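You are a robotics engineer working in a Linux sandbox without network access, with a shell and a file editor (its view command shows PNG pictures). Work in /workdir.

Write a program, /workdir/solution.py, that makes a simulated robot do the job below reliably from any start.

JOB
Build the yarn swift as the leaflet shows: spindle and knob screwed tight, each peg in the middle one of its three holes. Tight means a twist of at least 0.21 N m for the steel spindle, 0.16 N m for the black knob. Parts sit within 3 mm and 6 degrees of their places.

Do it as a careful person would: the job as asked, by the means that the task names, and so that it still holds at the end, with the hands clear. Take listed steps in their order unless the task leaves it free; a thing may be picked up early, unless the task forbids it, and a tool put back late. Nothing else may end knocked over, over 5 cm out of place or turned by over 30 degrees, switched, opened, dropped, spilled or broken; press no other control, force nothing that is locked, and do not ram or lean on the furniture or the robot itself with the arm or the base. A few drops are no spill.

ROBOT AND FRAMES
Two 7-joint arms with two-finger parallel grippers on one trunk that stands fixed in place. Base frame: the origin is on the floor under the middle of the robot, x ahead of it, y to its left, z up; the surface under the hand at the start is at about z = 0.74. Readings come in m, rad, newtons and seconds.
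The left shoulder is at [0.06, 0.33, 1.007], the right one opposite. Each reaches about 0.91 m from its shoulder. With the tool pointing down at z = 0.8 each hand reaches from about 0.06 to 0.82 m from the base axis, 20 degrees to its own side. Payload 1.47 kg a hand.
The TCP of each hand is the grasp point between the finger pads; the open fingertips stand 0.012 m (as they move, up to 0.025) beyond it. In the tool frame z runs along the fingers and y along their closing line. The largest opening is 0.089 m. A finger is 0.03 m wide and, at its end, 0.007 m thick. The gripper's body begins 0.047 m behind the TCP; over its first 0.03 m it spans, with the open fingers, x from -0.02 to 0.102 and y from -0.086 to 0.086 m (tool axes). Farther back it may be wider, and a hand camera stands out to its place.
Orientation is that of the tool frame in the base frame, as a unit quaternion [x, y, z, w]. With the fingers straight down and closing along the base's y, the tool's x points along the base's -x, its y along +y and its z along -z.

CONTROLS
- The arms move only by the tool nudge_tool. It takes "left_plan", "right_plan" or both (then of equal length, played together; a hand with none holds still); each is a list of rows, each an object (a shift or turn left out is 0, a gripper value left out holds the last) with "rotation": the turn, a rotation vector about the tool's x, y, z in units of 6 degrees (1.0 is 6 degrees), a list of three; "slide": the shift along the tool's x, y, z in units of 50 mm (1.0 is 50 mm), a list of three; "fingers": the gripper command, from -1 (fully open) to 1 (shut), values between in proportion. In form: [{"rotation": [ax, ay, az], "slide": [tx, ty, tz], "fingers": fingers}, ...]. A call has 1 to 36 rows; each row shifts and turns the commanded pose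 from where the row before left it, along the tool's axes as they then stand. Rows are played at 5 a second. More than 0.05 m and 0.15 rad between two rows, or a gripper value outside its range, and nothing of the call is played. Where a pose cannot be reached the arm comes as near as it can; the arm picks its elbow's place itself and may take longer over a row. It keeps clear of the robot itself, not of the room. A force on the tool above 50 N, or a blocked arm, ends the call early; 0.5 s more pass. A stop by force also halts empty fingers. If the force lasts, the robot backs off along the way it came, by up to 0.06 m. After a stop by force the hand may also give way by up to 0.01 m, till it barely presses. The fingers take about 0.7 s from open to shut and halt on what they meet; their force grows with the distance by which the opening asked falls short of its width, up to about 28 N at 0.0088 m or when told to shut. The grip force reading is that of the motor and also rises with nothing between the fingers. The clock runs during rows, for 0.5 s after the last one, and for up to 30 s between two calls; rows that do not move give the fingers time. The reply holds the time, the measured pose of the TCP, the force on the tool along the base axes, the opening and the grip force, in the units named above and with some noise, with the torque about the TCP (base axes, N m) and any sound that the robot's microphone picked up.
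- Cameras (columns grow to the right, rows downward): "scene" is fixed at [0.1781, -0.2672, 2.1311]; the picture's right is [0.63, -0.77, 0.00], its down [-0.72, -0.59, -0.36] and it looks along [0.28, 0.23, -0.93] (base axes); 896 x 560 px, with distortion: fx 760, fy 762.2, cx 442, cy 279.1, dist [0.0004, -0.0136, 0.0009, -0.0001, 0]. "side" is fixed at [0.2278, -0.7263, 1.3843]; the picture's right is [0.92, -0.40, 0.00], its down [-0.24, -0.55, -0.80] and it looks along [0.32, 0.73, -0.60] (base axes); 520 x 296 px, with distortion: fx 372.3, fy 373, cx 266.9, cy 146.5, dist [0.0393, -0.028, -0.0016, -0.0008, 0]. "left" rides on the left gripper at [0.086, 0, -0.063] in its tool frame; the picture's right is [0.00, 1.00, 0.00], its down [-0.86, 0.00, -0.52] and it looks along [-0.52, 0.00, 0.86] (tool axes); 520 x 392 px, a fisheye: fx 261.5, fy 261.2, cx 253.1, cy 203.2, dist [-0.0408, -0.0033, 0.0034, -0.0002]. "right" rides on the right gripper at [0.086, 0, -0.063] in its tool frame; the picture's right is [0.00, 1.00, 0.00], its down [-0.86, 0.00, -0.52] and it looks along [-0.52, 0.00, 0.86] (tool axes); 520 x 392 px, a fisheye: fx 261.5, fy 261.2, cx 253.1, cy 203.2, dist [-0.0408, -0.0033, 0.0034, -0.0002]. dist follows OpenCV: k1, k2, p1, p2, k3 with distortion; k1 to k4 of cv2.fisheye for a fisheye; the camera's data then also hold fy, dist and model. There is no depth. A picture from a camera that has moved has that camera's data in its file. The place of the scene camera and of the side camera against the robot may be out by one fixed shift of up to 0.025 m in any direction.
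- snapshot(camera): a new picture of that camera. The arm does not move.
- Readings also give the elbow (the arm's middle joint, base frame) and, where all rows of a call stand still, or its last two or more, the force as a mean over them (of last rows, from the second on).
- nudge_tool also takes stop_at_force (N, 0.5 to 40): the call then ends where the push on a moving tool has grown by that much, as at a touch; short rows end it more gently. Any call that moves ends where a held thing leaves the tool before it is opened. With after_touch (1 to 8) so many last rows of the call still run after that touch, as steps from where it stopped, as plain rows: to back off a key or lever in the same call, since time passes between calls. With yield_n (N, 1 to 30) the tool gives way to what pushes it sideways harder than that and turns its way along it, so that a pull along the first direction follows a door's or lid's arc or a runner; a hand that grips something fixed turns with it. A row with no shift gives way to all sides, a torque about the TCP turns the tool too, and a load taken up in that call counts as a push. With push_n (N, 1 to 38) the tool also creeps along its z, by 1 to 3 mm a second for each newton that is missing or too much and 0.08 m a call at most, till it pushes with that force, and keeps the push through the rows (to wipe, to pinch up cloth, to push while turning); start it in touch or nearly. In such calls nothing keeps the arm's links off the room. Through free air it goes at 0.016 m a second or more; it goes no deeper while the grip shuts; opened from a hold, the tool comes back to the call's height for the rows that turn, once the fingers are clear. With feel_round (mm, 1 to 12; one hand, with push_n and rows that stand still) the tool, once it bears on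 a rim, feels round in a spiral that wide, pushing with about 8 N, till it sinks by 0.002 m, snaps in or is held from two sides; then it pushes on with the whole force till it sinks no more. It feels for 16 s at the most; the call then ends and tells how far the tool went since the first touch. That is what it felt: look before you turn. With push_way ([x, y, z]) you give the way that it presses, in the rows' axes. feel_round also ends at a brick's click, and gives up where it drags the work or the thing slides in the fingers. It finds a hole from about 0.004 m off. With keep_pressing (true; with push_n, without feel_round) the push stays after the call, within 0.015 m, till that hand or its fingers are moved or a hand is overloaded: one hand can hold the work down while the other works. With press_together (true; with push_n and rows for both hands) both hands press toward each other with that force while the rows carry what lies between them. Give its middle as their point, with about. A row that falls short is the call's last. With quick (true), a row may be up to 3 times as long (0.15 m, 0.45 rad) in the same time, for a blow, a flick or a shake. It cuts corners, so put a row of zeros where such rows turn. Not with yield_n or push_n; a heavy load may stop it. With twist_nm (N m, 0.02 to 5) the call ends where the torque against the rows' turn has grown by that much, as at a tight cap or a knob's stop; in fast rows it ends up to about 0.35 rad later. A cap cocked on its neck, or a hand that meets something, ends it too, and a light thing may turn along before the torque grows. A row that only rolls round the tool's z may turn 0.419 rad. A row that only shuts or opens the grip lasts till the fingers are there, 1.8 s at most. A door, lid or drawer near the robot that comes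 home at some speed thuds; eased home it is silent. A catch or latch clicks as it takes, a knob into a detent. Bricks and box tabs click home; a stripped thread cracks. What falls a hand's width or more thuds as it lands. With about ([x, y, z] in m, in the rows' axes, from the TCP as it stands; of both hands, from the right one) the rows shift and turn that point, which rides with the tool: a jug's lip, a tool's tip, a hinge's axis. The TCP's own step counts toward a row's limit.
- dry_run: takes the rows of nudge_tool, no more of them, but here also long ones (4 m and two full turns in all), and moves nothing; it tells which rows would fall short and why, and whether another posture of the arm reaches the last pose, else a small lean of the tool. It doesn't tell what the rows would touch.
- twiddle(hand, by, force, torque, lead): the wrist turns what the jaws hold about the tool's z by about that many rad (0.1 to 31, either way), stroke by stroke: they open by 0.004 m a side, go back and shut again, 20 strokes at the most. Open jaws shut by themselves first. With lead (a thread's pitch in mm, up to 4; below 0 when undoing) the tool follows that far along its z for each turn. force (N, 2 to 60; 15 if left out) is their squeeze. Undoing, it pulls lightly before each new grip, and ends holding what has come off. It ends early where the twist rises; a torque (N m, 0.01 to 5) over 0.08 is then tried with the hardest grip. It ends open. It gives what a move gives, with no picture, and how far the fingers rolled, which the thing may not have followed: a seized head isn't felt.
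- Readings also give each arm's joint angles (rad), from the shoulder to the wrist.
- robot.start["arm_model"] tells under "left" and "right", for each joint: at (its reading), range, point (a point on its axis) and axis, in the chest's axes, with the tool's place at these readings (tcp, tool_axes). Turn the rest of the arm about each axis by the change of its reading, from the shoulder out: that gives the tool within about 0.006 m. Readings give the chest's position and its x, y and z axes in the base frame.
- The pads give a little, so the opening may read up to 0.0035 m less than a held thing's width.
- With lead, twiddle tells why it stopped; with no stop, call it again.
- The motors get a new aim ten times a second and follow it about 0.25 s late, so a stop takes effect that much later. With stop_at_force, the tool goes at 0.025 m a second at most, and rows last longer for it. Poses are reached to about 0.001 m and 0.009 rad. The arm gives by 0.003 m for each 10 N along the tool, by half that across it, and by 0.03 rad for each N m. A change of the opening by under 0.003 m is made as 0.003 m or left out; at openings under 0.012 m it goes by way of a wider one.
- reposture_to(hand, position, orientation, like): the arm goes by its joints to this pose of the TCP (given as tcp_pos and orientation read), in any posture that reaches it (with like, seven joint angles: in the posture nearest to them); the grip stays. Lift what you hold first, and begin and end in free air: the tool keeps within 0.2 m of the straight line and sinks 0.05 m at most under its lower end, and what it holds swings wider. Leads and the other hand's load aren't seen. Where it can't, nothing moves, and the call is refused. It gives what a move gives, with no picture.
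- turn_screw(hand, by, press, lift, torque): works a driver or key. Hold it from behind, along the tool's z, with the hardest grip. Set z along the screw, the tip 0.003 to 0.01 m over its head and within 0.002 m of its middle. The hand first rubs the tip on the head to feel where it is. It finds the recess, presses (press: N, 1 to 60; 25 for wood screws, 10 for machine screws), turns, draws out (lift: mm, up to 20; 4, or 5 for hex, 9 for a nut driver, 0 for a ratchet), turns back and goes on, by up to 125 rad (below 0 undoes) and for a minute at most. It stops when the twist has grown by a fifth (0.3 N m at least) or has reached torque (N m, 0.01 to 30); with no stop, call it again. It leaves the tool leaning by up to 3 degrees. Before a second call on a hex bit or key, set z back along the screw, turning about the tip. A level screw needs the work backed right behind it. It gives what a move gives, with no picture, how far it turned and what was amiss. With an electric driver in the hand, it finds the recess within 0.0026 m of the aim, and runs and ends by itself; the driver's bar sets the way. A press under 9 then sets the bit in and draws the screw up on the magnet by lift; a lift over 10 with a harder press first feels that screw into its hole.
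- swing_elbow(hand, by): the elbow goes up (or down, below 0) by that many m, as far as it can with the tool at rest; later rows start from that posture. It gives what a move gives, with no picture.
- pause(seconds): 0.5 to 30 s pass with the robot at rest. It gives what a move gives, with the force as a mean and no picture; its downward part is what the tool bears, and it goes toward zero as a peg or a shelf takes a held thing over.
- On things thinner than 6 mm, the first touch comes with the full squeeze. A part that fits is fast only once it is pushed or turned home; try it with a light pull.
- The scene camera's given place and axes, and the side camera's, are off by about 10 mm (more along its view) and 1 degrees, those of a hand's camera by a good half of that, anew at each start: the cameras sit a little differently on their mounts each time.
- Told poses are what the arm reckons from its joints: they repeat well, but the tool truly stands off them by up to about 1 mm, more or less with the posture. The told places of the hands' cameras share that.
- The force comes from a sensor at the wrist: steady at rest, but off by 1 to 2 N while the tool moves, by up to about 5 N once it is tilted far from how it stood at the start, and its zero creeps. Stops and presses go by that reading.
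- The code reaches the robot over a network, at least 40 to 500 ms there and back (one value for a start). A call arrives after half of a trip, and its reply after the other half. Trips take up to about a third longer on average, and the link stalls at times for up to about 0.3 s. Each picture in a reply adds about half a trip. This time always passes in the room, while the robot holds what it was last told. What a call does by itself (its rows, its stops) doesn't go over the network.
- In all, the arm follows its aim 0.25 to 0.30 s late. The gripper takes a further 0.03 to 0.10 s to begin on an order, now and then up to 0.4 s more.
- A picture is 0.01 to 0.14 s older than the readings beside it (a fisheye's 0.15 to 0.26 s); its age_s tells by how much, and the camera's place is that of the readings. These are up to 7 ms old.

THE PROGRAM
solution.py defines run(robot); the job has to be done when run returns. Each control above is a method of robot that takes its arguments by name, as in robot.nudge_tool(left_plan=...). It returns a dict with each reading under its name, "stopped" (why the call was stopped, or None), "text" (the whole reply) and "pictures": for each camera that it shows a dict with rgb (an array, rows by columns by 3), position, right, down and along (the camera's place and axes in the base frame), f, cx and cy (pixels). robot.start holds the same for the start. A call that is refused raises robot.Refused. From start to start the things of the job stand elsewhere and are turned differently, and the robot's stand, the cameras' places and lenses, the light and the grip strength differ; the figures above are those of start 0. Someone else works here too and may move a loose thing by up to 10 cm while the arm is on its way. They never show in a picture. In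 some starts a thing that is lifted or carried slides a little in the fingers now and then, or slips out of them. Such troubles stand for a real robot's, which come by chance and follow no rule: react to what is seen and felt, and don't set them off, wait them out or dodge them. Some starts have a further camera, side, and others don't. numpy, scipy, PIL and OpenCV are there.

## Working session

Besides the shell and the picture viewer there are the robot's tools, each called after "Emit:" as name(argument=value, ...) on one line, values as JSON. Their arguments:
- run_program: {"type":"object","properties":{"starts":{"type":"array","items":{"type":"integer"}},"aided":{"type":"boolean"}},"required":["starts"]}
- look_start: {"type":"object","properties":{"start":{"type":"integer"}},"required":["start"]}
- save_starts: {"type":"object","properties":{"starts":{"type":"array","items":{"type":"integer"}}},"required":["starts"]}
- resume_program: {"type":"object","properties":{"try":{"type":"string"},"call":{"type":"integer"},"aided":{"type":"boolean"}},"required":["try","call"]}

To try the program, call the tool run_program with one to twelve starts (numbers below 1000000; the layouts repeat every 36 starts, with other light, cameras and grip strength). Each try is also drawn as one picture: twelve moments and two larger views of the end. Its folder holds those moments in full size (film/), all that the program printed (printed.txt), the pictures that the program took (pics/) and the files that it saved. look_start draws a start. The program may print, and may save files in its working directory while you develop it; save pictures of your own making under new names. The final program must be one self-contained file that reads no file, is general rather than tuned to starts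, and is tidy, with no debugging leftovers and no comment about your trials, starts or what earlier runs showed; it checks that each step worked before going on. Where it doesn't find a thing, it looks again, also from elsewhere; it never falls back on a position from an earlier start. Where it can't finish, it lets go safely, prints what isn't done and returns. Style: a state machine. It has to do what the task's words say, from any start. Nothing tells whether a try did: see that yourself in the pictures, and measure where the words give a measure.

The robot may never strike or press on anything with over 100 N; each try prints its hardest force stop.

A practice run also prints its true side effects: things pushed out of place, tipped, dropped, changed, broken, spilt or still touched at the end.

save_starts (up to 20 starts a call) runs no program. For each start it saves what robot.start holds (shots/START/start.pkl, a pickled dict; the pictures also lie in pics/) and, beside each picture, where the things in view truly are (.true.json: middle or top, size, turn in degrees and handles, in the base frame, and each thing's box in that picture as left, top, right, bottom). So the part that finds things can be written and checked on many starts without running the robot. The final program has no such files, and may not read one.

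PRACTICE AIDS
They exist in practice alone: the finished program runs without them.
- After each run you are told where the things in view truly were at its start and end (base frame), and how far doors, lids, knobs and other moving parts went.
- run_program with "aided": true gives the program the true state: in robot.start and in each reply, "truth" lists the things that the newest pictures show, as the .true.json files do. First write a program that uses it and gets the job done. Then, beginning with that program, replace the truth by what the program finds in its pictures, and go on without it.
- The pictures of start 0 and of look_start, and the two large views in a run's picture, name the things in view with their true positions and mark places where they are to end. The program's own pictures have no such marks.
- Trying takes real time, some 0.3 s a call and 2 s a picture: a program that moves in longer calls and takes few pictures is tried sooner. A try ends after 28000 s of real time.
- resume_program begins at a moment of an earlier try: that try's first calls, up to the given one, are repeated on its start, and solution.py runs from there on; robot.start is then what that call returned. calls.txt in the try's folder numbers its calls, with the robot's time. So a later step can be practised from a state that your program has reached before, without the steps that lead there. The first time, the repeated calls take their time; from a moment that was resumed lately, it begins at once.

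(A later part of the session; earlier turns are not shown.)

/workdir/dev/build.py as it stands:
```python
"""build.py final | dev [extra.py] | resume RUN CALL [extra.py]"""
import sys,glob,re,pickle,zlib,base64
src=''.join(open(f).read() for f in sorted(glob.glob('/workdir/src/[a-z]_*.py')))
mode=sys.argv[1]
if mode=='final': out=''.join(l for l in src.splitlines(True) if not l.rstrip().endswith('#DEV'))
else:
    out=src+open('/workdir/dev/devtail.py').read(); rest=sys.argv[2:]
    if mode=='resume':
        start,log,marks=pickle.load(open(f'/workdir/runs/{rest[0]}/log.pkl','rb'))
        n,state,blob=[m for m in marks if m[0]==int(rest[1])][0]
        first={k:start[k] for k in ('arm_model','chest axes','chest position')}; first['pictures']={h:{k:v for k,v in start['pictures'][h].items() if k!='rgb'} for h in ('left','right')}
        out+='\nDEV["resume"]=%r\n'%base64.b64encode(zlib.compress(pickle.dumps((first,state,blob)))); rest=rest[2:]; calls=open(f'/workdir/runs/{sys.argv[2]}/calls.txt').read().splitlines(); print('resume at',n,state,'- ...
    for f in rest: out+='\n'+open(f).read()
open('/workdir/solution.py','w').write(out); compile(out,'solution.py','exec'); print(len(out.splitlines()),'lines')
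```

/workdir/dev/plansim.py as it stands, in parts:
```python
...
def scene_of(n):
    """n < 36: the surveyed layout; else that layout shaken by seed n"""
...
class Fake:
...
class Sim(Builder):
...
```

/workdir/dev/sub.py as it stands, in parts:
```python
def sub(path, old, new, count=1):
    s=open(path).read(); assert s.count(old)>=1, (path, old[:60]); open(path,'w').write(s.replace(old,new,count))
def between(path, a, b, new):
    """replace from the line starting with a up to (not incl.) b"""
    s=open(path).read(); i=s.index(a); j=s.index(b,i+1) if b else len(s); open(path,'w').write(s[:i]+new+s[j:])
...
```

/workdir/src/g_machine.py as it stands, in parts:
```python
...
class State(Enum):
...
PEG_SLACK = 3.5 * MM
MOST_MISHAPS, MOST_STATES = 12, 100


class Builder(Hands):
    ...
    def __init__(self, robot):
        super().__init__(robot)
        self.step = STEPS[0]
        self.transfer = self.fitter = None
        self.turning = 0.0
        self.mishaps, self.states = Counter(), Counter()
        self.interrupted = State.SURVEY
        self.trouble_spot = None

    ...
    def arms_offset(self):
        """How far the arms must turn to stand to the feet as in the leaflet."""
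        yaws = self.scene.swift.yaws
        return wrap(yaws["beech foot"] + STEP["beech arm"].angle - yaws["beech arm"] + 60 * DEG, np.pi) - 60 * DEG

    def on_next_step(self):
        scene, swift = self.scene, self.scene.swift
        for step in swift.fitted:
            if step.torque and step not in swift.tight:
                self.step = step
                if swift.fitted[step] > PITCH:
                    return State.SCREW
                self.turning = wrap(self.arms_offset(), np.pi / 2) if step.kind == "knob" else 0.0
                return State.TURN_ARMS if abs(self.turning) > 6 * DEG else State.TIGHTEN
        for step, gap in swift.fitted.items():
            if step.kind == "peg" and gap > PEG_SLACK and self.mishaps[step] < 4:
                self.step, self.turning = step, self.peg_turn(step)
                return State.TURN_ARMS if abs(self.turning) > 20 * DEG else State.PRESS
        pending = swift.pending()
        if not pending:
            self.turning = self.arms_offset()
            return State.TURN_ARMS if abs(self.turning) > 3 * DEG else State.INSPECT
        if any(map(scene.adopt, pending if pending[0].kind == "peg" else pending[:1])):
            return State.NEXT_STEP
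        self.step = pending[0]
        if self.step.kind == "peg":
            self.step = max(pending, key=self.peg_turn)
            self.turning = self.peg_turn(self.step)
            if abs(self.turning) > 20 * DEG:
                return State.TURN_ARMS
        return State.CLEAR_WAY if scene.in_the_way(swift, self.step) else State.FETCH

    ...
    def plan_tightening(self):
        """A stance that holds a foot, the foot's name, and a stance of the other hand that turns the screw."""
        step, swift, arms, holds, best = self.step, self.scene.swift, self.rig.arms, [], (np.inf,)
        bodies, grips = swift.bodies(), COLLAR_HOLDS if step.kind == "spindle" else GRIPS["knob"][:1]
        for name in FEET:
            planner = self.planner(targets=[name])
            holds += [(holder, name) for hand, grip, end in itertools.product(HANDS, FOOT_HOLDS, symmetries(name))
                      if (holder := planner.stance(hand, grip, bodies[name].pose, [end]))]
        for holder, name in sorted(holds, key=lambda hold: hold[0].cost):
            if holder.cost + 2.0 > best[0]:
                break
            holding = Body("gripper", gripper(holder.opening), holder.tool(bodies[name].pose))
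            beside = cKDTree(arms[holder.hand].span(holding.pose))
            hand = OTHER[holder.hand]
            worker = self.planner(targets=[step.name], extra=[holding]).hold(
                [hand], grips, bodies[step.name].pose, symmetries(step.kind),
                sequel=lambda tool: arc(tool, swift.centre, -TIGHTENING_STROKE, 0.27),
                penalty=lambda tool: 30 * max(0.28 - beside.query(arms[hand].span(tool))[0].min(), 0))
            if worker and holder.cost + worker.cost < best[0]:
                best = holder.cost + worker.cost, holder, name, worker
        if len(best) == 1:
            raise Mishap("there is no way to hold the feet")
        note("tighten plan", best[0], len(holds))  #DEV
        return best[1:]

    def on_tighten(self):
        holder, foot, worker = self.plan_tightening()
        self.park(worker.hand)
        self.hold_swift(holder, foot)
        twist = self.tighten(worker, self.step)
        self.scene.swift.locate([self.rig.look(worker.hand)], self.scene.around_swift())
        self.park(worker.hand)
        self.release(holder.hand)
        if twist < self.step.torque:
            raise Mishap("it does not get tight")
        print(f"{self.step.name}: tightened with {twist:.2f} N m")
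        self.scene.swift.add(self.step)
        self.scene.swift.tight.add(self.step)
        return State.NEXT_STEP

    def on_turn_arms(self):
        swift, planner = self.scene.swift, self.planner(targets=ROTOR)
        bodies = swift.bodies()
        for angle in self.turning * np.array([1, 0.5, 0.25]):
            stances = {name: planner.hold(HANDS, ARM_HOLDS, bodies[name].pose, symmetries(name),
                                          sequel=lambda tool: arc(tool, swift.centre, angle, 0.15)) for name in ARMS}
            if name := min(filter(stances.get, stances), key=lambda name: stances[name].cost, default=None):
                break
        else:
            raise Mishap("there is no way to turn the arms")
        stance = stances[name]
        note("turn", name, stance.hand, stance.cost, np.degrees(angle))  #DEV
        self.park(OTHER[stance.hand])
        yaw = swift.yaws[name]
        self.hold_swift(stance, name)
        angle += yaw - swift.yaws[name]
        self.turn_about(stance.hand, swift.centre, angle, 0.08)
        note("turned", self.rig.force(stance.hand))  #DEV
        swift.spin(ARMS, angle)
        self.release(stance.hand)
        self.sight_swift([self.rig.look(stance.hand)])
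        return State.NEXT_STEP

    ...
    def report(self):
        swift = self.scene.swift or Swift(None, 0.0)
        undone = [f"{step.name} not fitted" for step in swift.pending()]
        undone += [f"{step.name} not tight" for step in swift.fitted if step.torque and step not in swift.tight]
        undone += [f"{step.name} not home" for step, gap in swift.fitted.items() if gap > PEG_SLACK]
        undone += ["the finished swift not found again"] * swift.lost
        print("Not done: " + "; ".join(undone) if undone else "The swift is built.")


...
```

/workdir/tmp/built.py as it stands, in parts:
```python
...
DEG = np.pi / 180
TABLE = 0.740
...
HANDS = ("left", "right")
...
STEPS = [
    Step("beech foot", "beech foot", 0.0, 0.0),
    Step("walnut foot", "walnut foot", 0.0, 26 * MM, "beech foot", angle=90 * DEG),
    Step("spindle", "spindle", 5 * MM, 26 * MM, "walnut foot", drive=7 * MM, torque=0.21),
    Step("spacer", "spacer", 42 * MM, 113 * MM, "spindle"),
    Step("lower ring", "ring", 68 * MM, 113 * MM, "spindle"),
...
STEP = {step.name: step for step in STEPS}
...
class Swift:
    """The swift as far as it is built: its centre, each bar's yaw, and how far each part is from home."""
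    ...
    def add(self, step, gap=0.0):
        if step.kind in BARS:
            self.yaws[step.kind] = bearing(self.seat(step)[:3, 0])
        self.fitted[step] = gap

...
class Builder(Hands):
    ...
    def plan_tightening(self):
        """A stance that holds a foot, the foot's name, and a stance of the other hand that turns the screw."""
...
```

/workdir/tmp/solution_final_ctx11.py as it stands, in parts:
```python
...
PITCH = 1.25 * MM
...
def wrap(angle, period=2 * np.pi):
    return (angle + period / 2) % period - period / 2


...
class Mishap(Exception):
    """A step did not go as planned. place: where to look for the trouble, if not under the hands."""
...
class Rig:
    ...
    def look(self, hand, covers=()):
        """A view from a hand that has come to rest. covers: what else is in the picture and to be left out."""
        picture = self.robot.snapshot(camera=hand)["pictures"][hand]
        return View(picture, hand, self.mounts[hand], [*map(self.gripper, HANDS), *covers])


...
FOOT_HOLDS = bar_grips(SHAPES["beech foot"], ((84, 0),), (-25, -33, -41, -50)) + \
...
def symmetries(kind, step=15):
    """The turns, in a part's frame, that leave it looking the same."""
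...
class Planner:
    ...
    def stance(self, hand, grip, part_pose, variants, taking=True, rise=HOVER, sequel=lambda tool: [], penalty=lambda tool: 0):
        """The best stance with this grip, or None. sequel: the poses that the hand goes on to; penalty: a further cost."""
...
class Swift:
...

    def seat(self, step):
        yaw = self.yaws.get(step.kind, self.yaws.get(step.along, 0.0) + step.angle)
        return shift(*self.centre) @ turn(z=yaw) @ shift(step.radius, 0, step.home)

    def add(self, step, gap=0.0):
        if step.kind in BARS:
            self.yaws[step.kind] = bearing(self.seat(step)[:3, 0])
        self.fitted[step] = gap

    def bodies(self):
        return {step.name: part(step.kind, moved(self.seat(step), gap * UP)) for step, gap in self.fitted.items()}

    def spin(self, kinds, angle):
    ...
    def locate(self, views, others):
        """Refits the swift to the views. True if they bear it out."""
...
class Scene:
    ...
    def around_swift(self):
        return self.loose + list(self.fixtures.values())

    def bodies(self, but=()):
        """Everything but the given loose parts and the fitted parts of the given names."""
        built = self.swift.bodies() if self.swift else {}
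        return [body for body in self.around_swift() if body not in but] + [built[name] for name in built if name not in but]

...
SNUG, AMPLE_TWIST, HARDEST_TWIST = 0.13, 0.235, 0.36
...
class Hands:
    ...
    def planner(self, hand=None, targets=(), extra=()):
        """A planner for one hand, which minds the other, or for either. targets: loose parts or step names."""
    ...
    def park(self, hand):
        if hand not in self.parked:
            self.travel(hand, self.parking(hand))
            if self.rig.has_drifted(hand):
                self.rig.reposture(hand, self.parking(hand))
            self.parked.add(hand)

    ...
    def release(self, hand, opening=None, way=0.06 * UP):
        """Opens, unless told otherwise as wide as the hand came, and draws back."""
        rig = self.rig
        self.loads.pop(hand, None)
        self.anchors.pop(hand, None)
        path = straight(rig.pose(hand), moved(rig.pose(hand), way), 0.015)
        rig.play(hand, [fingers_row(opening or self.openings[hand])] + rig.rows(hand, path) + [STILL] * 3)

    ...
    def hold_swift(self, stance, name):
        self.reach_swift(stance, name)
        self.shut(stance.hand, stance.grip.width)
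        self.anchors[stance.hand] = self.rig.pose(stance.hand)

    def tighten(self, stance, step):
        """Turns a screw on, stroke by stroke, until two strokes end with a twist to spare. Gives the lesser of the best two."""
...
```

```bash
cd /workdir; sed -n 90,320p src/d_plan.py; cat src/a_geometry.py | sed -n 1,60p
```

```text
HOVER = 55 * MM
STANDOFF = 65 * MM


class Relief:
    """A height map of what stands on the table. The hands come to everything from straight above."""

    ORIGIN, SIZE = np.array([-0.1, -0.8]), np.array([650, 800])
    CROWDING = ((0, 8.0), (1, 4.0), (2, 2.0), (3, 1.0), (5, 0.3), (7, 0.0))

    def __init__(self, points):
        heights = np.full(self.SIZE, TABLE, np.float32)
        np.maximum.at(heights, self.cells(points), points[:, 2])
        self.maps = {0: cv2.morphologyEx(heights, cv2.MORPH_CLOSE, np.ones((5, 5)))}

    def cells(self, points):
        cells = np.clip(np.rint((points[..., :2] - self.ORIGIN) / CELL).astype(int), 0, self.SIZE - 1)
        return cells[..., 0], cells[..., 1]

    def widened(self, margin):
        if margin not in self.maps:
            self.maps[margin] = cv2.dilate(self.maps[0], cv2.getStructuringElement(cv2.MORPH_ELLIPSE, (2 * margin + 1,) * 2))
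        return self.maps[margin]

    def rise(self, points, margin=12):
        """How far the points must rise to be over everything within margin cells of them."""
        return (self.widened(margin)[self.cells(points)] - points[:, 2]).max()

    def crowding(self, tool, opening):
        """A cost for how close the gripper comes to things beside it; infinity if it touches."""
        skin = gripper(opening).skin
        points = apply(tool, skin)
        points[:, 2] -= 4 * MM * ramp(fingertip(opening) - skin[:, 2], 0.01, 0.04)
        cells, crowding = self.cells(points), np.inf
        for margin, cost in self.CROWDING:
            if (self.widened(margin)[cells] > points[:, 2] - 0.5 * MM).any():
                break
            crowding = cost
        return crowding

    def distances(self):
        """How far each cell is from the nearest thing."""
        return cv2.distanceTransform((self.maps[0] < TABLE + 2 * MM).astype(np.uint8), cv2.DIST_L2, 5) * CELL


@dataclass
class Stance:
    """A hand at a part that is turned by variant, and how wide the hand opens there."""
    cost: float
    hand: str
    grip: Grip
    variant: np.ndarray
    opening: float

    def tool(self, part_pose):
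        return part_pose @ self.variant @ self.grip.tool


@dataclass
class Transfer:
    """How a part is taken and set down. With a meeting it changes hands there, in the receiver's stance."""
    cost: float
    take: Stance
    give: Stance
    meeting: np.ndarray = None
    receiver: Stance = None


def cheapest(options):
    return min((option for option in options if option), key=lambda option: option.cost, default=None)


@lru_cache(maxsize=None)
def shared_grips(kind, first, second):
    """The turns of the second grip at which a hand can take the part over from one with the first."""
    def gap(relative, openings, backs):
        points = apply(relative, gripper(openings[1]).skin)
        return min(gripper(openings[0]).distance(points + back).min() for back in backs)

    variants, ways = [], (0, 0.5 * STANDOFF, STANDOFF)
    for variant in symmetries(kind, 45):
        relative = inverse(first.tool) @ variant @ second.tool
        if (gap(relative, (first.width, second.width + 0.024), [-way * relative[:3, 2] for way in ways]) > 5 * MM
                and gap(relative, (first.width + 0.016, second.width), [way * UP for way in ways]) > 5 * MM):
            variants.append(variant)
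    return variants


class Planner:
    """Chooses stances among the things on the table.

    The targets are about to be gripped. failures: how often each hand and grip has led to a mishap.
    """

    def __init__(self, arms, obstacles, targets, failures):
        self.arms, self.failures = arms, failures
        self.bare = Relief(obstacles)
        self.full = Relief(np.vstack([obstacles] + [body.skin() for body in targets])) if targets else self.bare

    def stance(self, hand, grip, part_pose, variants, taking=True, rise=HOVER, sequel=lambda tool: [], penalty=lambda tool: 0):
        """The best stance with this grip, or None. sequel: the poses that the hand goes on to; penalty: a further cost."""
        arm, relief, best = self.arms[hand], self.full if taking else self.bare, None
        tools = [part_pose @ variant @ grip.tool for variant in variants]
        doubt = 3 * max(self.failures[hand, grip] - 1, 0)
        strains = [doubt + max(arm.strain(each) + penalty(each) for each in [tool, *sequel(tool)]) for tool in tools]
        for k in np.argsort(strains):
            limit, later = best.cost if best else np.inf, sequel(tools[k])
            if strains[k] >= limit:
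                break
            shut = max(self.bare.crowding(tool, grip.width) for tool in [tools[k], *later])
            if strains[k] + shut >= limit:
                continue
            crowding, opening = min((relief.crowding(tools[k], grip.width + play) + abs(play - 0.022) * 10, grip.width + play)
                                    for play in (0.030, 0.022, 0.016, 0.012, 0.008))
            cost = strains[k] + max(shut, crowding)
            if cost < limit and arm.reaches(tools[k], moved(tools[k], rise * UP), *later[-1:]):
                best = Stance(cost, hand, grip, variants[k], opening)
        return best

    def hold(self, hands, grips, part_pose, variants, **options):
        """The best stance of any of the hands with any of the grips, or None."""
        stances = [self.stance(hand, grip, part_pose, variants, **options) for hand in hands for grip in grips]
        return min(filter(None, stances), key=lambda stance: stance.cost + stance.grip.cost, default=None)

    def carry(self, body, grips, goal, variants, hands=HANDS, **options):
        """The best way to take the part to the goal in one hand, or None."""
        best = None
        for grip, hand in itertools.product(sorted(grips, key=lambda grip: grip.cost), hands):
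            if best and grip.cost + 2.0 >= best.cost:
                break
            take = self.stance(hand, grip, body.pose, symmetries(body.kind))
            if give := take and self.stance(hand, grip, goal, variants, False, **options):
                best = cheapest([best, Transfer(grip.cost + take.cost + give.cost, take, give)])
        return best

    def hand_over(self, body, grips, goal, variants, hands=HANDS, **options):
        """The best way to take the part in one hand and bring it to the goal in the other, or None."""
        takes = [self.stance(OTHER[hand], grip, body.pose, symmetries(body.kind)) for hand in hands for grip in GRIPS[body.kind]]
        gives = [self.stance(hand, grip, goal, variants, False, **options) for hand in hands for grip in grips]
        pairs = [Transfer(take.cost + take.grip.cost + give.cost + give.grip.cost, take, give)
                 for take, give in itertools.product(filter(None, takes), filter(None, gives)) if take.hand != give.hand]
        for pair in sorted(pairs, key=lambda pair: pair.cost):
            for variant, meeting in self.meetings(body, pair):
                pair.meeting, pair.receiver = meeting, Stance(0.0, pair.give.hand, pair.give.grip, variant, pair.give.grip.width + 0.024)
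                return pair
        return None

    def meetings(self, body, pair):
        """Poses in the air at which both hands can hold the part, with the turn of the receiver's grip.

        Crossed closing lines come first, since each pair of pads then squares the part for the other.
        """
        giver, receiver, options = self.arms[pair.take.hand], self.arms[pair.give.hand], []
        first = pair.take.grip.tool
        for variant in shared_grips(body.kind, pair.take.grip, pair.give.grip):
            second = variant @ pair.give.grip.tool
            across, down = unit((first - second)[:3, 2]), (first + second)[:3, 2]
            downs = [unit(down)] if norm(down) > 0.3 else [unit(np.cross(across, side * first[:3, 1])) for side in (-1, 1)]
            for down, heading, x, y in itertools.product(downs, (60, 90, 120), (0.42, 0.52), (-0.1, 0.0, 0.1)):
                upright = pose(np.array([across, np.cross(across, down), -down]))
                meeting = shift(x, y, TABLE + 0.15) @ turn(z=-giver.side * heading * DEG) @ upright @ shift(*-body.shape.middle)
                strain = giver.strain(meeting @ first) + receiver.strain(meeting @ second)
                options.append((strain + abs(y) + 5 * abs(first[:3, 1] @ second[:3, 1]), variant, meeting))
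        for cost, variant, meeting in sorted(options, key=lambda option: option[0]):
            tools = [meeting @ first, meeting @ variant @ pair.give.grip.tool]
            if np.isfinite(cost):
                points = np.vstack([body.at(meeting).skin()] + [apply(tool, gripper(0.06).skin) for tool in tools])
                lift = (max(self.bare.rise(points), TABLE + 0.04 - points[:, 2].min()) + 0.025) * UP
                if all(arm.reaches(moved(tool, lift), moved(tool, lift) @ shift(z=-STANDOFF))
                       for arm, tool in zip((giver, receiver), tools)):
                    yield variant, moved(meeting, lift)

    def free_spots(self, body, attitude, area, site, keep_out, for_both):
        """Poses in which the part can lie on a clear spot away from the site, the best first."""
        distances, spots = self.bare.distances(), []
        places = np.mgrid[area[0, 0]:area[1, 0]:0.015, area[0, 1]:area[1, 1]:0.015, TABLE:TABLE + 0.5].reshape(3, -1).T
        near, far = np.sort([norm((places - arm.pivots[0])[:, :2]) for arm in self.arms.values()], 0)
        costs = norm(places - body.middle) + 4 * np.maximum((far if for_both else near) - 0.62, 0) + 4 * np.maximum(0.3 - near, 0)
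        costs += 20 * np.maximum(0.31 - places[:, 0], 0)
        for angle in np.arange(0, 360, 15) * DEG:
            lying = turn(z=angle) @ resting(body.kind, attitude)
            skin = apply(lying, body.shape.skin)[:, :2]
            points = places[:, None, :2] + np.unique(np.rint(skin / 0.012), axis=0) * 0.012
            room = np.minimum(distances[self.bare.cells(points)], norm(points - site[:2]) - keep_out + 0.03).min(1)
            inside = ((points > area[0]) & (points < area[1])).all((1, 2))
            merit = np.where(inside & (room > 0.025), costs + 8 * np.maximum(0.05 - room, 0), np.inf)
            spots.append((merit.min(), moved(lying, places[merit.argmin()])))
        spots.sort(key=lambda spot: spot[0])
        turns = symmetries(body.kind, 90) if len(body.shape.drums) and abs(attitude[2, 2]) < 0.99 else [np.eye(4)]
        return [spot @ each for merit, spot in spots if np.isfinite(merit) and merit < spots[0][0] + 0.12 for each in turns]

    def viewpoint(self, place, hands, points, avoid):
        """A hand and a pose for it that looks down at the place aslant, from a heading unlike those to avoid.

        The points ride on the tool and stay clear of everything.
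        """
        options = []
        for hand, heading, tilt in itertools.product(hands, np.arange(0, 360, 20) * DEG, np.array([-15, 0, 15]) * DEG):
            tool = pointing_down(heading, tilt)
            tool = moved(tool, place + [0, 0, 0.01] - apply(tool, [-0.03, 0, 0.13]))
            tool = moved(tool, max(self.bare.rise(apply(tool, points)) + 0.03, 0) * UP)
            alike = sum(abs(wrap(heading - other)) < 90 * DEG for other in avoid)
            options.append((self.arms[hand].strain(tool) + 3 * alike + 10 * tool[2, 3] + (tilt < 0), hand, tool))
        for _, hand, tool in sorted(options, key=lambda option: option[0]):
            if self.arms[hand].reaches(tool):
                return hand, tool
        raise Mishap("no hand can look at that place")

    def route(self, hand, start, goal, points, floor):
        """Poses a row apart that take the points, which ride on the tool, over everything on the way."""
        arm = self.arms[hand]
        ends = [np.r_[tool[:3, 3], arm.twist(tool), attitude_of(tool)[1]] for tool in (start, goal)]
        change = ends[1] - ends[0]
        turning = abs(change[3] + arm.azimuth(goal[:3, 3]) - arm.azimuth(start[:3, 3]))
        count = int(max(norm(change[:3]) / 0.035, np.hypot(turning, norm(change[4:])) / 0.125)) + 1
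        tools = [moved(turn(*v[4:]) @ pose(arm.upright(v[:3], v[3])[:3, :3]), v[:3]) for v in np.linspace(*ends, count + 1)]
        heights = []
        for tool in tools:
            placed = apply(tool, points)
            heights.append(tool[2, 3] + max(self.bare.rise(placed) + 0.015, floor - placed[:, 2].min(), 0))
        heights = np.minimum(np.maximum.accumulate(heights), np.maximum.accumulate(heights[::-1])[::-1])
        heights = cv2.dilate(heights, np.ones(3)).ravel()
        corners = [start, *(arm.drawn_in(moved(tool, (height - tool[2, 3]) * UP)) for tool, height in zip(tools, heights)), goal]
        return [step for a, b in zip(corners, corners[1:]) if not np.allclose(a, b, atol=0.3 * MM)
                for step in straight(a, b, 0.045)]
"""Builds the yarn swift: feet, spindle, spacer, rings, arms, knob and pegs, in the leaflet's order.

The hand cameras are calibrated on the parts themselves and every part is located by fitting its
outline. Grasps and paths are checked against a model of the table top. A state machine runs the
steps; each step looks before it grips, checks its result, and is taken up again after a mishap.
"""
import itertools
from collections import Counter
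from dataclasses import dataclass
from enum import Enum, auto
from functools import cached_property, lru_cache

import cv2
import numpy as np
from scipy.ndimage import map_coordinates
from scipy.spatial import cKDTree
from scipy.spatial.transform import Rotation

MM = 0.001
DEG = np.pi / 180
TABLE = 0.740
UP = np.array([0.0, 0.0, 1.0])
HANDS = ("left", "right")
SIDE = {"left": 1.0, "right": -1.0}
OTHER = {"left": "right", "right": "left"}
WIDEST = 0.0888
PITCH = 1.25 * MM


# ---------------------------------------------------------------------------------------------
# Poses (4 x 4 matrices)
# ---------------------------------------------------------------------------------------------

def pose(rotation=None, place=(0, 0, 0)):
    result = np.eye(4)
    if rotation is not None:
        result[:3, :3] = rotation
    result[:3, 3] = place
    return result


def shift(x=0.0, y=0.0, z=0.0):
    return pose(place=(x, y, z))


def turn(x=0.0, y=0.0, z=0.0):
    """The pose that turns by the rotation vector (x, y, z)."""
    return pose(cv2.Rodrigues(np.array([x, y, z], float))[0])


def inverse(a):
    return pose(a[:3, :3].T, -a[:3, :3].T @ a[:3, 3])


def apply(a, points):
    return np.asarray(points, float) @ a[:3, :3].T + a[:3, 3]


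def moved(a, step):
    """The pose shifted along the base axes."""
```

```bash
cd /workdir; cat dev/plansim.py | head -90; cat dev/runlib.py | head -40
```

```text
"""Kinematic dry run of the planner on the 36 true layouts (no vision, no physics)."""
from lib import *
import built, truth as TR
SCENES=pickle.load(open('/workdir/tmp/scenes.pkl','rb'))
def scene_of(n):
    """n < 36: the surveyed layout; else that layout shaken by seed n"""
    sc=built._thaw(SCENES[n%36],{}); sc.swift=None; sc.socketed={b:s for b,s in sc.socketed.items()}
    if n>=36:
        rng=np.random.default_rng(n); things=[b for b in sc.loose if b not in sc.socketed]+[sc.fixtures['block']]
        for rep in range(3):
            for b in things:
                sp=[x for x in things if x.kind=='spindle'][0]
                if lean(sp.pose)<0.5 and b.kind in('spindle','block'): continue
                for _ in range(20):
                    new=moved(turned_about(b.pose,b.middle,rng.normal()*(0.25 if b.kind in BARS else 0.08 if b.kind=='block' else 2)),np.r_[rng.normal(size=2)*(0.008 if b.kind in('block','spindle') else 0.025),0]); c=b.at(new); sk=c.skin()
                    if sk[:,0].min()<sc.area[0,0]-0.02 or sk[:,1].min()<sc.area[0,1]-0.02 or c.middle[0]<0.32 or min(norm(c.middle[:2]-[0.06,y]) for y in(.33,-.33))>(0.79 if b.kind=='spindle' else 0.8): continue
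                    if all(overlap(c,o)<-0.012 for o in sc.around_swift() if o is not b and o not in sc.socketed): sc.move(b,new); break
    return sc
Swift.locate=lambda *a: True
class Fake:
    Refused=KeyError
    def __init__(s,n): s.start=TR.start(n%36)
class Sim(Builder):
    def say(s,x): s.out.append(x)
    def lay_aside(s,body,t):
        s.scene.remove(body); s.scene.loose.append(body.at(t.give.variant)); s.say('ASIDE(%s %.1f g%.1f)'%(body.kind,t.cost,t.take.grip.cost))
    def pick(s,body,st):
        s.scene.remove(body)
        if body.kind=="spindle": s.say("g%d o%d c%.1f"%(GRIPS["spindle"].index(st.grip),st.opening*1000,st.cost))
    def hand_over(s,t): s.say('H%.2f'%t.meeting[2,3])
    def on_mount(s):
        t=s.transfer; s.say('%s:%s%.1f'%(''.join(w[:2] for w in s.step.name.split()),t.give.hand[0],t.cost))
        if s.step.kind=='peg':
            s.parked=set(HANDS); s.hold_arm(OTHER[t.give.hand])
        s.scene.swift.add(s.step); s.failures.clear(); return State.DONE if s.step.name==STOP else State.NEXT_STEP
    def hold_swift(s,*a): pass
    def park(s,h): pass
    def tighten(s,*a): return 1.0
    def steady(s): pass
    def on_recover(s): s.say('FAILED'); return State.DONE
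    def turn_about(s,*a,**k): return True
    def release(s,*a): pass
    def sight_swift(s,v): pass
    def on_inspect(s): return State.DONE
def simulate(n,edit=None):
    b=Sim(Fake(n)); b.out=[]; b.parked=set(HANDS); b.rig.look=lambda h:None; b.rig.readings=dict(b.rig.readings,stopped=None)
    b.scene=scene_of(n); kinds=[x.kind for x in b.scene.loose]
    if len(kinds)<13: return print(n,'incomplete truth')
    b.scene.swift=b.scene.choose_site(); t0=time.time(); DEV['notes'].clear()
    if edit: edit(b)
    b.run(State.NEXT_STEP)
    extra=[' '.join(l.split()[1:]) .replace('tighten plan','T').replace('turn ','').replace(' arm','') for l in DEV['notes'] if 'tighten plan' in l or ' turn ' in l]
    if QUIET and 'FAILED' not in b.out: return print(n,'ok',sum('ASIDE' in o for o in b.out),end='; ',flush=True)
    print(n,b.scene.swift.centre[:2].round(2),' '.join(b.out),'|' ,'; '.join(extra) if VERB else '','%.0fs'%(time.time()-t0),flush=True)
VERB=False; import os; STOP=os.environ.get('STOP'); QUIET=os.environ.get('QUIET')
if __name__=='__main__':
    VERB=len(sys.argv)<6
    for n in map(int,sys.argv[1:]): simulate(n)
from lib import *
import built
class Run:
    def __init__(s,name):
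        s.start,s.log,s.marks=pickle.load(open(f'/workdir/runs/{name}/log.pkl','rb'))
    def builder(s,n):
        """state at the last mark at or before call n"""
        m=[m for m in s.marks if m[0]<=n][-1]
        class F: start=s.start; Refused=KeyError
        if 'rgb' not in F.start['pictures']['left']: pass
        b=restore(F,m[2]); b.rig.readings=s.readings(m[0]); return b
    def readings(s,n):
        for name,k,r in s.log[:n][::-1]:
            if name!='snapshot' and isinstance(r,dict): return r
        return s.start
    def view(s,n,mounts=None):
        """n: 1-based call number of a snapshot"""
        name,k,r=s.log[n-1]; assert name=='snapshot',name; h=k['camera']; rd=s.readings(n)
        mounts=mounts or s.builder(max(n,s.marks[min(1,len(s.marks)-1)][0])).rig.mounts
        return View(r['pictures'][h],h,mounts[h],[Body('gripper',gripper(rd[x+'_gripper_width']),tool(rd,x)) for x in HANDS])
    def truth(s,n,name):
        return [t for t in s.log[n-1][2].get('truth',[]) if NAMES.get(t['name'],t['name'])==name]
    def show(s,a,b):
        for i in range(a,min(b,len(s.log))+1):
            name,k,r=s.log[i-1]
            if name=='snapshot': print(i,'snap',k['camera']); continue
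            if not isinstance(r,dict): print(i,name,r); continue
            h=k.get('hand') or ('left' if 'left_plan' in k else 'right')
            print(i,name[:5],h[0],len(k.get(h+'_plan',[])),{a:b for a,b in k.items() if a not in('hand','left_plan','right_plan','position','like','orientation','about')},'t%.1f'%r['time_s'],(np.array(r[h+'_tcp_pos'])*1000).round(1),'F',r[h+'_contact_force'],'M',r[h+'_moment'],'w%.1f'%(r[h+'_gripper_width']*1000),r['stopped'] or '')
def sheet(R,ns,bodies=None,s=1.3,out='tmp/a.png',cols=2):
    ims=[]
    for n in ns:
        v=R.view(n); b=R.builder(n); bs=bodies or b.scene.bodies(); im=drawfit(v,bs,s); cv2.putText(im,'%d %s'%(n,v.hand),(5,20),0,0.6,(0,255,255),2); ims.append(im)
    while len(ims)%cols: ims.append(ims[0]*0)
    cv2.imwrite(out,np.vstack([np.hstack(ims[i:i+cols]) for i in range(0,len(ims),cols)]))
def zoom(v,bodies,centre,half=55,s=5,others=None):
    im=drawfit(v,bodies,s,others); c=(v.pixels(centre)*s).astype(int); h=half*s
    im=cv2.copyMakeBorder(im,h,h,h,h,0); return im[c[1]:c[1]+2*h,c[0]:c[0]+2*h]
```

```bash
cd /workdir; python3 dev/build.py dev; head -20 dev/lib.py; cat > dev/tw.py <<'EOF'
from plansim import *
import built
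def cost(b,feet):
    built.FEET=feet
    try:
        h,name,w=b.plan_tightening(); return '%s%.1f'%(h.hand[0],h.cost+w.cost)
    except Mishap: return '----'
    finally: built.FEET=("beech foot","walnut foot")
for c in ((0.44,0.0),(0.52,-0.02),(0.60,0.0),(0.5,0.15),(0.6,-0.15)):
    b=Sim(Fake(0)); b.out=[]; b.parked=set(HANDS); b.scene=scene_of(0); b.scene.loose=[]; b.scene.fixtures.pop('block'); b.step=STEP['knob']
    row=[]
    for yaw in range(0,180,15):
        b.scene.swift=Swift(np.r_[c,TABLE],(yaw-90)*DEG)
        for s in STEPS[:9]: b.scene.swift.add(s)
        row.append('%d:%s/%s'%(yaw,cost(b,("walnut foot",)),cost(b,("beech foot",))))
    print(c,' '.join(row),flush=True)
EOF
cd dev; time python3 tw.py
```

```text
2695 lines
import sys,pickle,glob,time,types; sys.path.insert(0,'/workdir/dev')
from mosaic import mosaic
_src=''.join(open(f).read() for f in sorted(glob.glob('/workdir/src/[a-z]_*.py')))+open('/workdir/dev/devtail.py').read()
open('/workdir/tmp/built.py','w').write(_src); sys.path.insert(0,'/workdir/tmp')
from built import *
np.set_printoptions(precision=3,suppress=True,linewidth=170)
def tool(r,h): return pose(Rotation.from_quat(r[h+'_orientation']).as_matrix(),r[h+'_tcp_pos'])
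def mkview(e,mounts=None):
    return View(e[2],e[1],told_mount(e[2],tool(e[3],e[1])) if mounts is None else mounts[e[1]],[Body('gripper',gripper(e[3][h+'_gripper_width']),tool(e[3],h)) for h in HANDS])
NAMES={'wooden spacer':'spacer','brass bearing ring':'ring','steel spindle':'spindle','black knob':'knob','peg block':'block','wooden peg':'peg'}
def truths(L):
    out=[]
    for e in L:
        for t in e[4] or []:
            if 'centre' in t and not any(o[0]==NAMES.get(t['name'],t['name']) and norm(o[1]-t['centre'])<0.01 for o in out): out.append((NAMES.get(t['name'],t['name']),np.array(t['centre']),t['yaw'],t['tilt']))
    return out
def drawfit(view,bodies,s=1.5,others=None,gamma=0.8):
    im=cv2.resize(np.uint8(255*(view.rgb[...,::-1]/255)**gamma),None,fx=s,fy=s,interpolation=cv2.INTER_CUBIC)
    for b in bodies:
        t=trace(view,b,[o for o in (others if others is not None else bodies) if o is not b],3)
(0.44, 0.0) 0:l7.0/r4.5 15:r5.3/l4.9 30:r5.3/l4.1 45:r4.9/l4.9 60:r4.1/l5.4 75:r4.9/l5.3 90:r4.5/l7.0 105:l4.9/r5.3 120:l4.1/r5.3 135:l4.9/r4.9 150:l5.4/r4.1 165:l5.3/r4.9
(0.52, -0.02) 0:r7.6/l4.8 15:r5.8/l5.2 30:r4.6/l4.4 45:r4.3/l4.3 60:r4.4/l4.8 75:r5.2/l6.2 90:l4.8/r7.6 105:l5.2/r5.8 120:l4.4/r4.6 135:l4.3/r4.3 150:l4.8/r4.4 165:l6.2/r5.2
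(0.6, 0.0) 0:l8.6/l5.2 15:r6.7/l5.5 30:r5.3/l4.7 45:r5.6/l4.6 60:r4.7/l5.3 75:r5.5/l6.7 90:l5.2/l8.6 105:l5.5/r6.7 120:l4.7/r5.3 135:l4.6/r5.6 150:l5.3/r4.7 165:l6.7/r5.5
(0.5, 0.15) 0:l6.3/r4.6 15:r7.6/l5.5 30:r5.8/l4.6 45:r4.6/l4.4 60:r4.3/r13.5 75:r5.0/r12.3 90:r4.6/l6.3 105:l5.5/r7.6 120:l4.6/r5.8 135:l4.4/r4.6 150:r13.5/r4.3 165:r12.3/r5.0
(0.6, -0.15) 0:l10.3/l5.0 15:l13.0/l5.4 30:l14.4/l4.7 45:----/l5.2 60:l8.3/l6.5 75:l5.9/l8.3 90:l5.0/l10.3 105:l5.4/l13.0 120:l4.7/l14.4 135:l5.2/---- 150:l6.5/l8.3 165:l8.3/l5.9
real	0m52.197s
user	0m48.419s
sys	0m3.886s
```

```bash
cd /workdir; grep -l "crack" runs/*/notes.txt runs/*/printed.txt 2>/dev/null | head; grep -h "heard" runs/03[1-9]_*/notes.txt runs/04*/notes.txt | sed 's/^ *[0-9]* //' | sort | uniq -c | sort -rn | head; cat > tmp/p12.py <<'EOF'
import sys; sys.path.insert(0,'/workdir/dev')
from sub import *
sub(M,'''MOST_MISHAPS, MOST_STATES = 12, 100
''','''MOST_MISHAPS, MOST_STATES, MOST_TIGHTENINGS = 12, 100, 3
''')
sub(M,'''        self.mishaps, self.states = Counter(), Counter()
''','''        self.mishaps, self.states, self.tightenings = Counter(), Counter(), Counter()
''')
sub(M,'''        for step in swift.fitted:
            if step.torque and step not in swift.tight:
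                self.step = step
                if swift.fitted[step] > PITCH:
                    return State.SCREW
                self.turning = wrap(self.arms_offset(), np.pi / 2) if step.kind == "knob" else 0.0
                return State.TURN_ARMS if abs(self.turning) > 6 * DEG else State.TIGHTEN
''','''        screws = swift.screws()
        if not swift.tight.issuperset(screws) and self.tightenings[screws[-1]] < MOST_TIGHTENINGS:
            self.step = screws[-1]
            if swift.fitted[self.step] > PITCH:
                return State.SCREW
            self.turning = wrap(self.arms_offset(), np.pi / 2) if self.step.kind == "knob" else 0.0
            return State.TURN_ARMS if abs(self.turning) > 6 * DEG else State.TIGHTEN
''')
sub(M,'''        """A stance that holds a foot, the foot's name, and a stance of the other hand that turns the screw."""
''','''        """A stance that holds a foot, the foot's name, and a stance of the other hand that turns the screw.

        For the knob the walnut foot is preferred: against it the spindle draws up further.
        """
''')
sub(M,'''            planner = self.planner(targets=[name])
            holds += [(holder, name) for hand, grip, end in itertools.product(HANDS, FOOT_HOLDS, symmetries(name))
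                      if (holder := planner.stance(hand, grip, bodies[name].pose, [end]))]
''','''            planner, reluctance = self.planner(targets=[name]), 2.5 * (step.kind == "knob" and name == "beech foot")
            holds += [(holder, name) for hand, grip, end in itertools.product(HANDS, FOOT_HOLDS, symmetries(name))
                      if (holder := planner.stance(hand, grip, bodies[name].pose, [end], penalty=lambda tool: reluctance))]
''')
between(M,'    def on_tighten(self):','    def on_turn_arms(self):','''    def on_tighten(self):
        """Tightens the step's screw. The knob's twist passes through the spindle and so counts for both."""
        swift, (holder, foot, worker) = self.scene.swift, self.plan_tightening()
        self.park(worker.hand)
        self.hold_swift(holder, foot)
        twist = self.tighten(worker, self.step)
        swift.locate([self.rig.look(worker.hand)], self.scene.around_swift())
        self.park(worker.hand)
        self.release(holder.hand)
        if twist < SNUG:
            raise Mishap("it turns on without getting tight")
        print(f"{self.step.name}: turned home with {twist:.2f} N m")
        self.tightenings[self.step] += 1
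        swift.add(self.step)
        swift.tight.update(screw for screw in swift.screws() if twist >= screw.torque)
        return State.NEXT_STEP

''')
sub(M,'''for step in swift.fitted if step.torque and step not in swift.tight]''','''for step in swift.screws() if step not in swift.tight]''')
sub(S,'''    def seat(self, step):
''','''    def screws(self):
        return [step for step in STEPS if step.torque and step in self.fitted]

    def seat(self, step):
''')
EOF
cat dev/sub.py; python3 tmp/p12.py; grep -n "def on_tighten" -A22 src/g_machine.py
```

```text
      4 !! heard: thud
      1 !! heard: thud, thud, thud, thud
def sub(path, old, new, count=1):
    s=open(path).read(); assert s.count(old)>=1, (path, old[:60]); open(path,'w').write(s.replace(old,new,count))
def between(path, a, b, new):
    """replace from the line starting with a up to (not incl.) b"""
    s=open(path).read(); i=s.index(a); j=s.index(b,i+1) if b else len(s); open(path,'w').write(s[:i]+new+s[j:])
G,V,A,P,S,K,M=['/workdir/src/'+n for n in ('a_geometry.py','b_vision.py','c_arms.py','d_plan.py','e_scene.py','f_skills.py','g_machine.py')]
313:    def on_tighten(self):
314-        """Tightens the step's screw. The knob's twist passes through the spindle and so counts for both."""
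315-        swift, (holder, foot, worker) = self.scene.swift, self.plan_tightening()
316-        self.park(worker.hand)
317-        self.hold_swift(holder, foot)
318-        twist = self.tighten(worker, self.step)
319-        swift.locate([self.rig.look(worker.hand)], self.scene.around_swift())
320-        self.park(worker.hand)
321-        self.release(holder.hand)
322-        if twist < SNUG:
323-            raise Mishap("it turns on without getting tight")
324-        print(f"{self.step.name}: turned home with {twist:.2f} N m")
325-        self.tightenings[self.step] += 1
326-        swift.add(self.step)
327-        swift.tight.update(screw for screw in swift.screws() if twist >= screw.torque)
328-        return State.NEXT_STEP
329-
330-    def on_turn_arms(self):
331-        swift, planner = self.scene.swift, self.planner(targets=ROTOR)
332-        bodies = swift.bodies()
333-        for angle in self.turning * np.array([1, 0.5, 0.25]):
334-            stances = {name: planner.hold(HANDS, ARM_HOLDS, bodies[name].pose, symmetries(name),
335-                                          sequel=lambda tool: arc(tool, swift.centre, angle, 0.15)) for name in ARMS}
```

```bash
cd /workdir; python3 - <<'EOF'
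import sys; sys.path.insert(0,'/workdir/dev')
from sub import *
sub(S,'''        self.fitted[step] = gap

    def bodies''','''        self.fitted[step] = gap
        if gap > PITCH:
            self.tight.discard(step)

    def bodies''')
EOF
cd dev; QUIET=1 python3 plansim.py 0 1 2 3 4 5 6 7 8 9 10 11 2>&1 | tail -3; python3 plansim.py 12 13 14 2>&1 | tail -12; cd ..; python3 dev/build.py dev
```

```text
10 ok 2; spindle: turned home with 1.00 N m
knob: turned home with 1.00 N m
11 ok 2; spindle: turned home with 1.00 N m
knob: turned home with 1.00 N m
12 [ 0.52 -0.03] befo:r2.8 wafo:r3.9 g0 o38 c3.0 sp:l6.3 sp:r3.5 lori:r4.8 ASIDE(walnut arm 2.3 g0.0) bear:l3.0 waar:l3.1 upri:r4.3 ASIDE(knob 5.8 g2.0) kn:r3.7 pe4:l3.1 pe1:l2.6 pe2:l2.4 pe3:l2.5 | T 4.07 31; T 4.55 31; beech left 1.80 -90.00; walnut left 1.80 -90.00; beech left 1.80 -90.00; walnut left 1.91 -90.00 26s
spindle: turned home with 1.00 N m
knob: turned home with 1.00 N m
13 [ 0.56 -0.02] befo:l3.2 wafo:r4.0 g6 o51 c2.7 H0.81 sp:r6.2 sp:r3.4 lori:r3.5 bear:l2.5 waar:r2.5 upri:r3.4 kn:r3.9 pe1:l3.1 pe2:l2.6 pe3:l2.4 pe4:l2.5 | T 4.24 27; T 5.99 27; walnut left 1.77 -90.00; beech left 1.77 -90.00; walnut left 1.77 -90.00; beech left 1.86 -90.00 8s
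spindle: turned home with 1.00 N m
knob: turned home with 1.00 N m
14 [ 0.52 -0.05] ASIDE(spacer 2.0 g0.0) befo:r2.7 ASIDE(walnut foot 9.3 g4.5) wafo:r2.9 g10 o38 c2.8 H0.81 sp:r8.0 sp:r3.1 lori:r8.3 bear:l3.1 waar:r2.6 upri:r3.8 kn:r4.3 pe1:l3.2 pe2:l2.8 pe3:l2.6 pe4:l2.7 | T 4.09 30; T 5.94 30; walnut left 1.86 -90.00; beech left 1.86 -90.00; walnut left 1.86 -90.00; beech left 1.96 -90.00 14s
2705 lines
```

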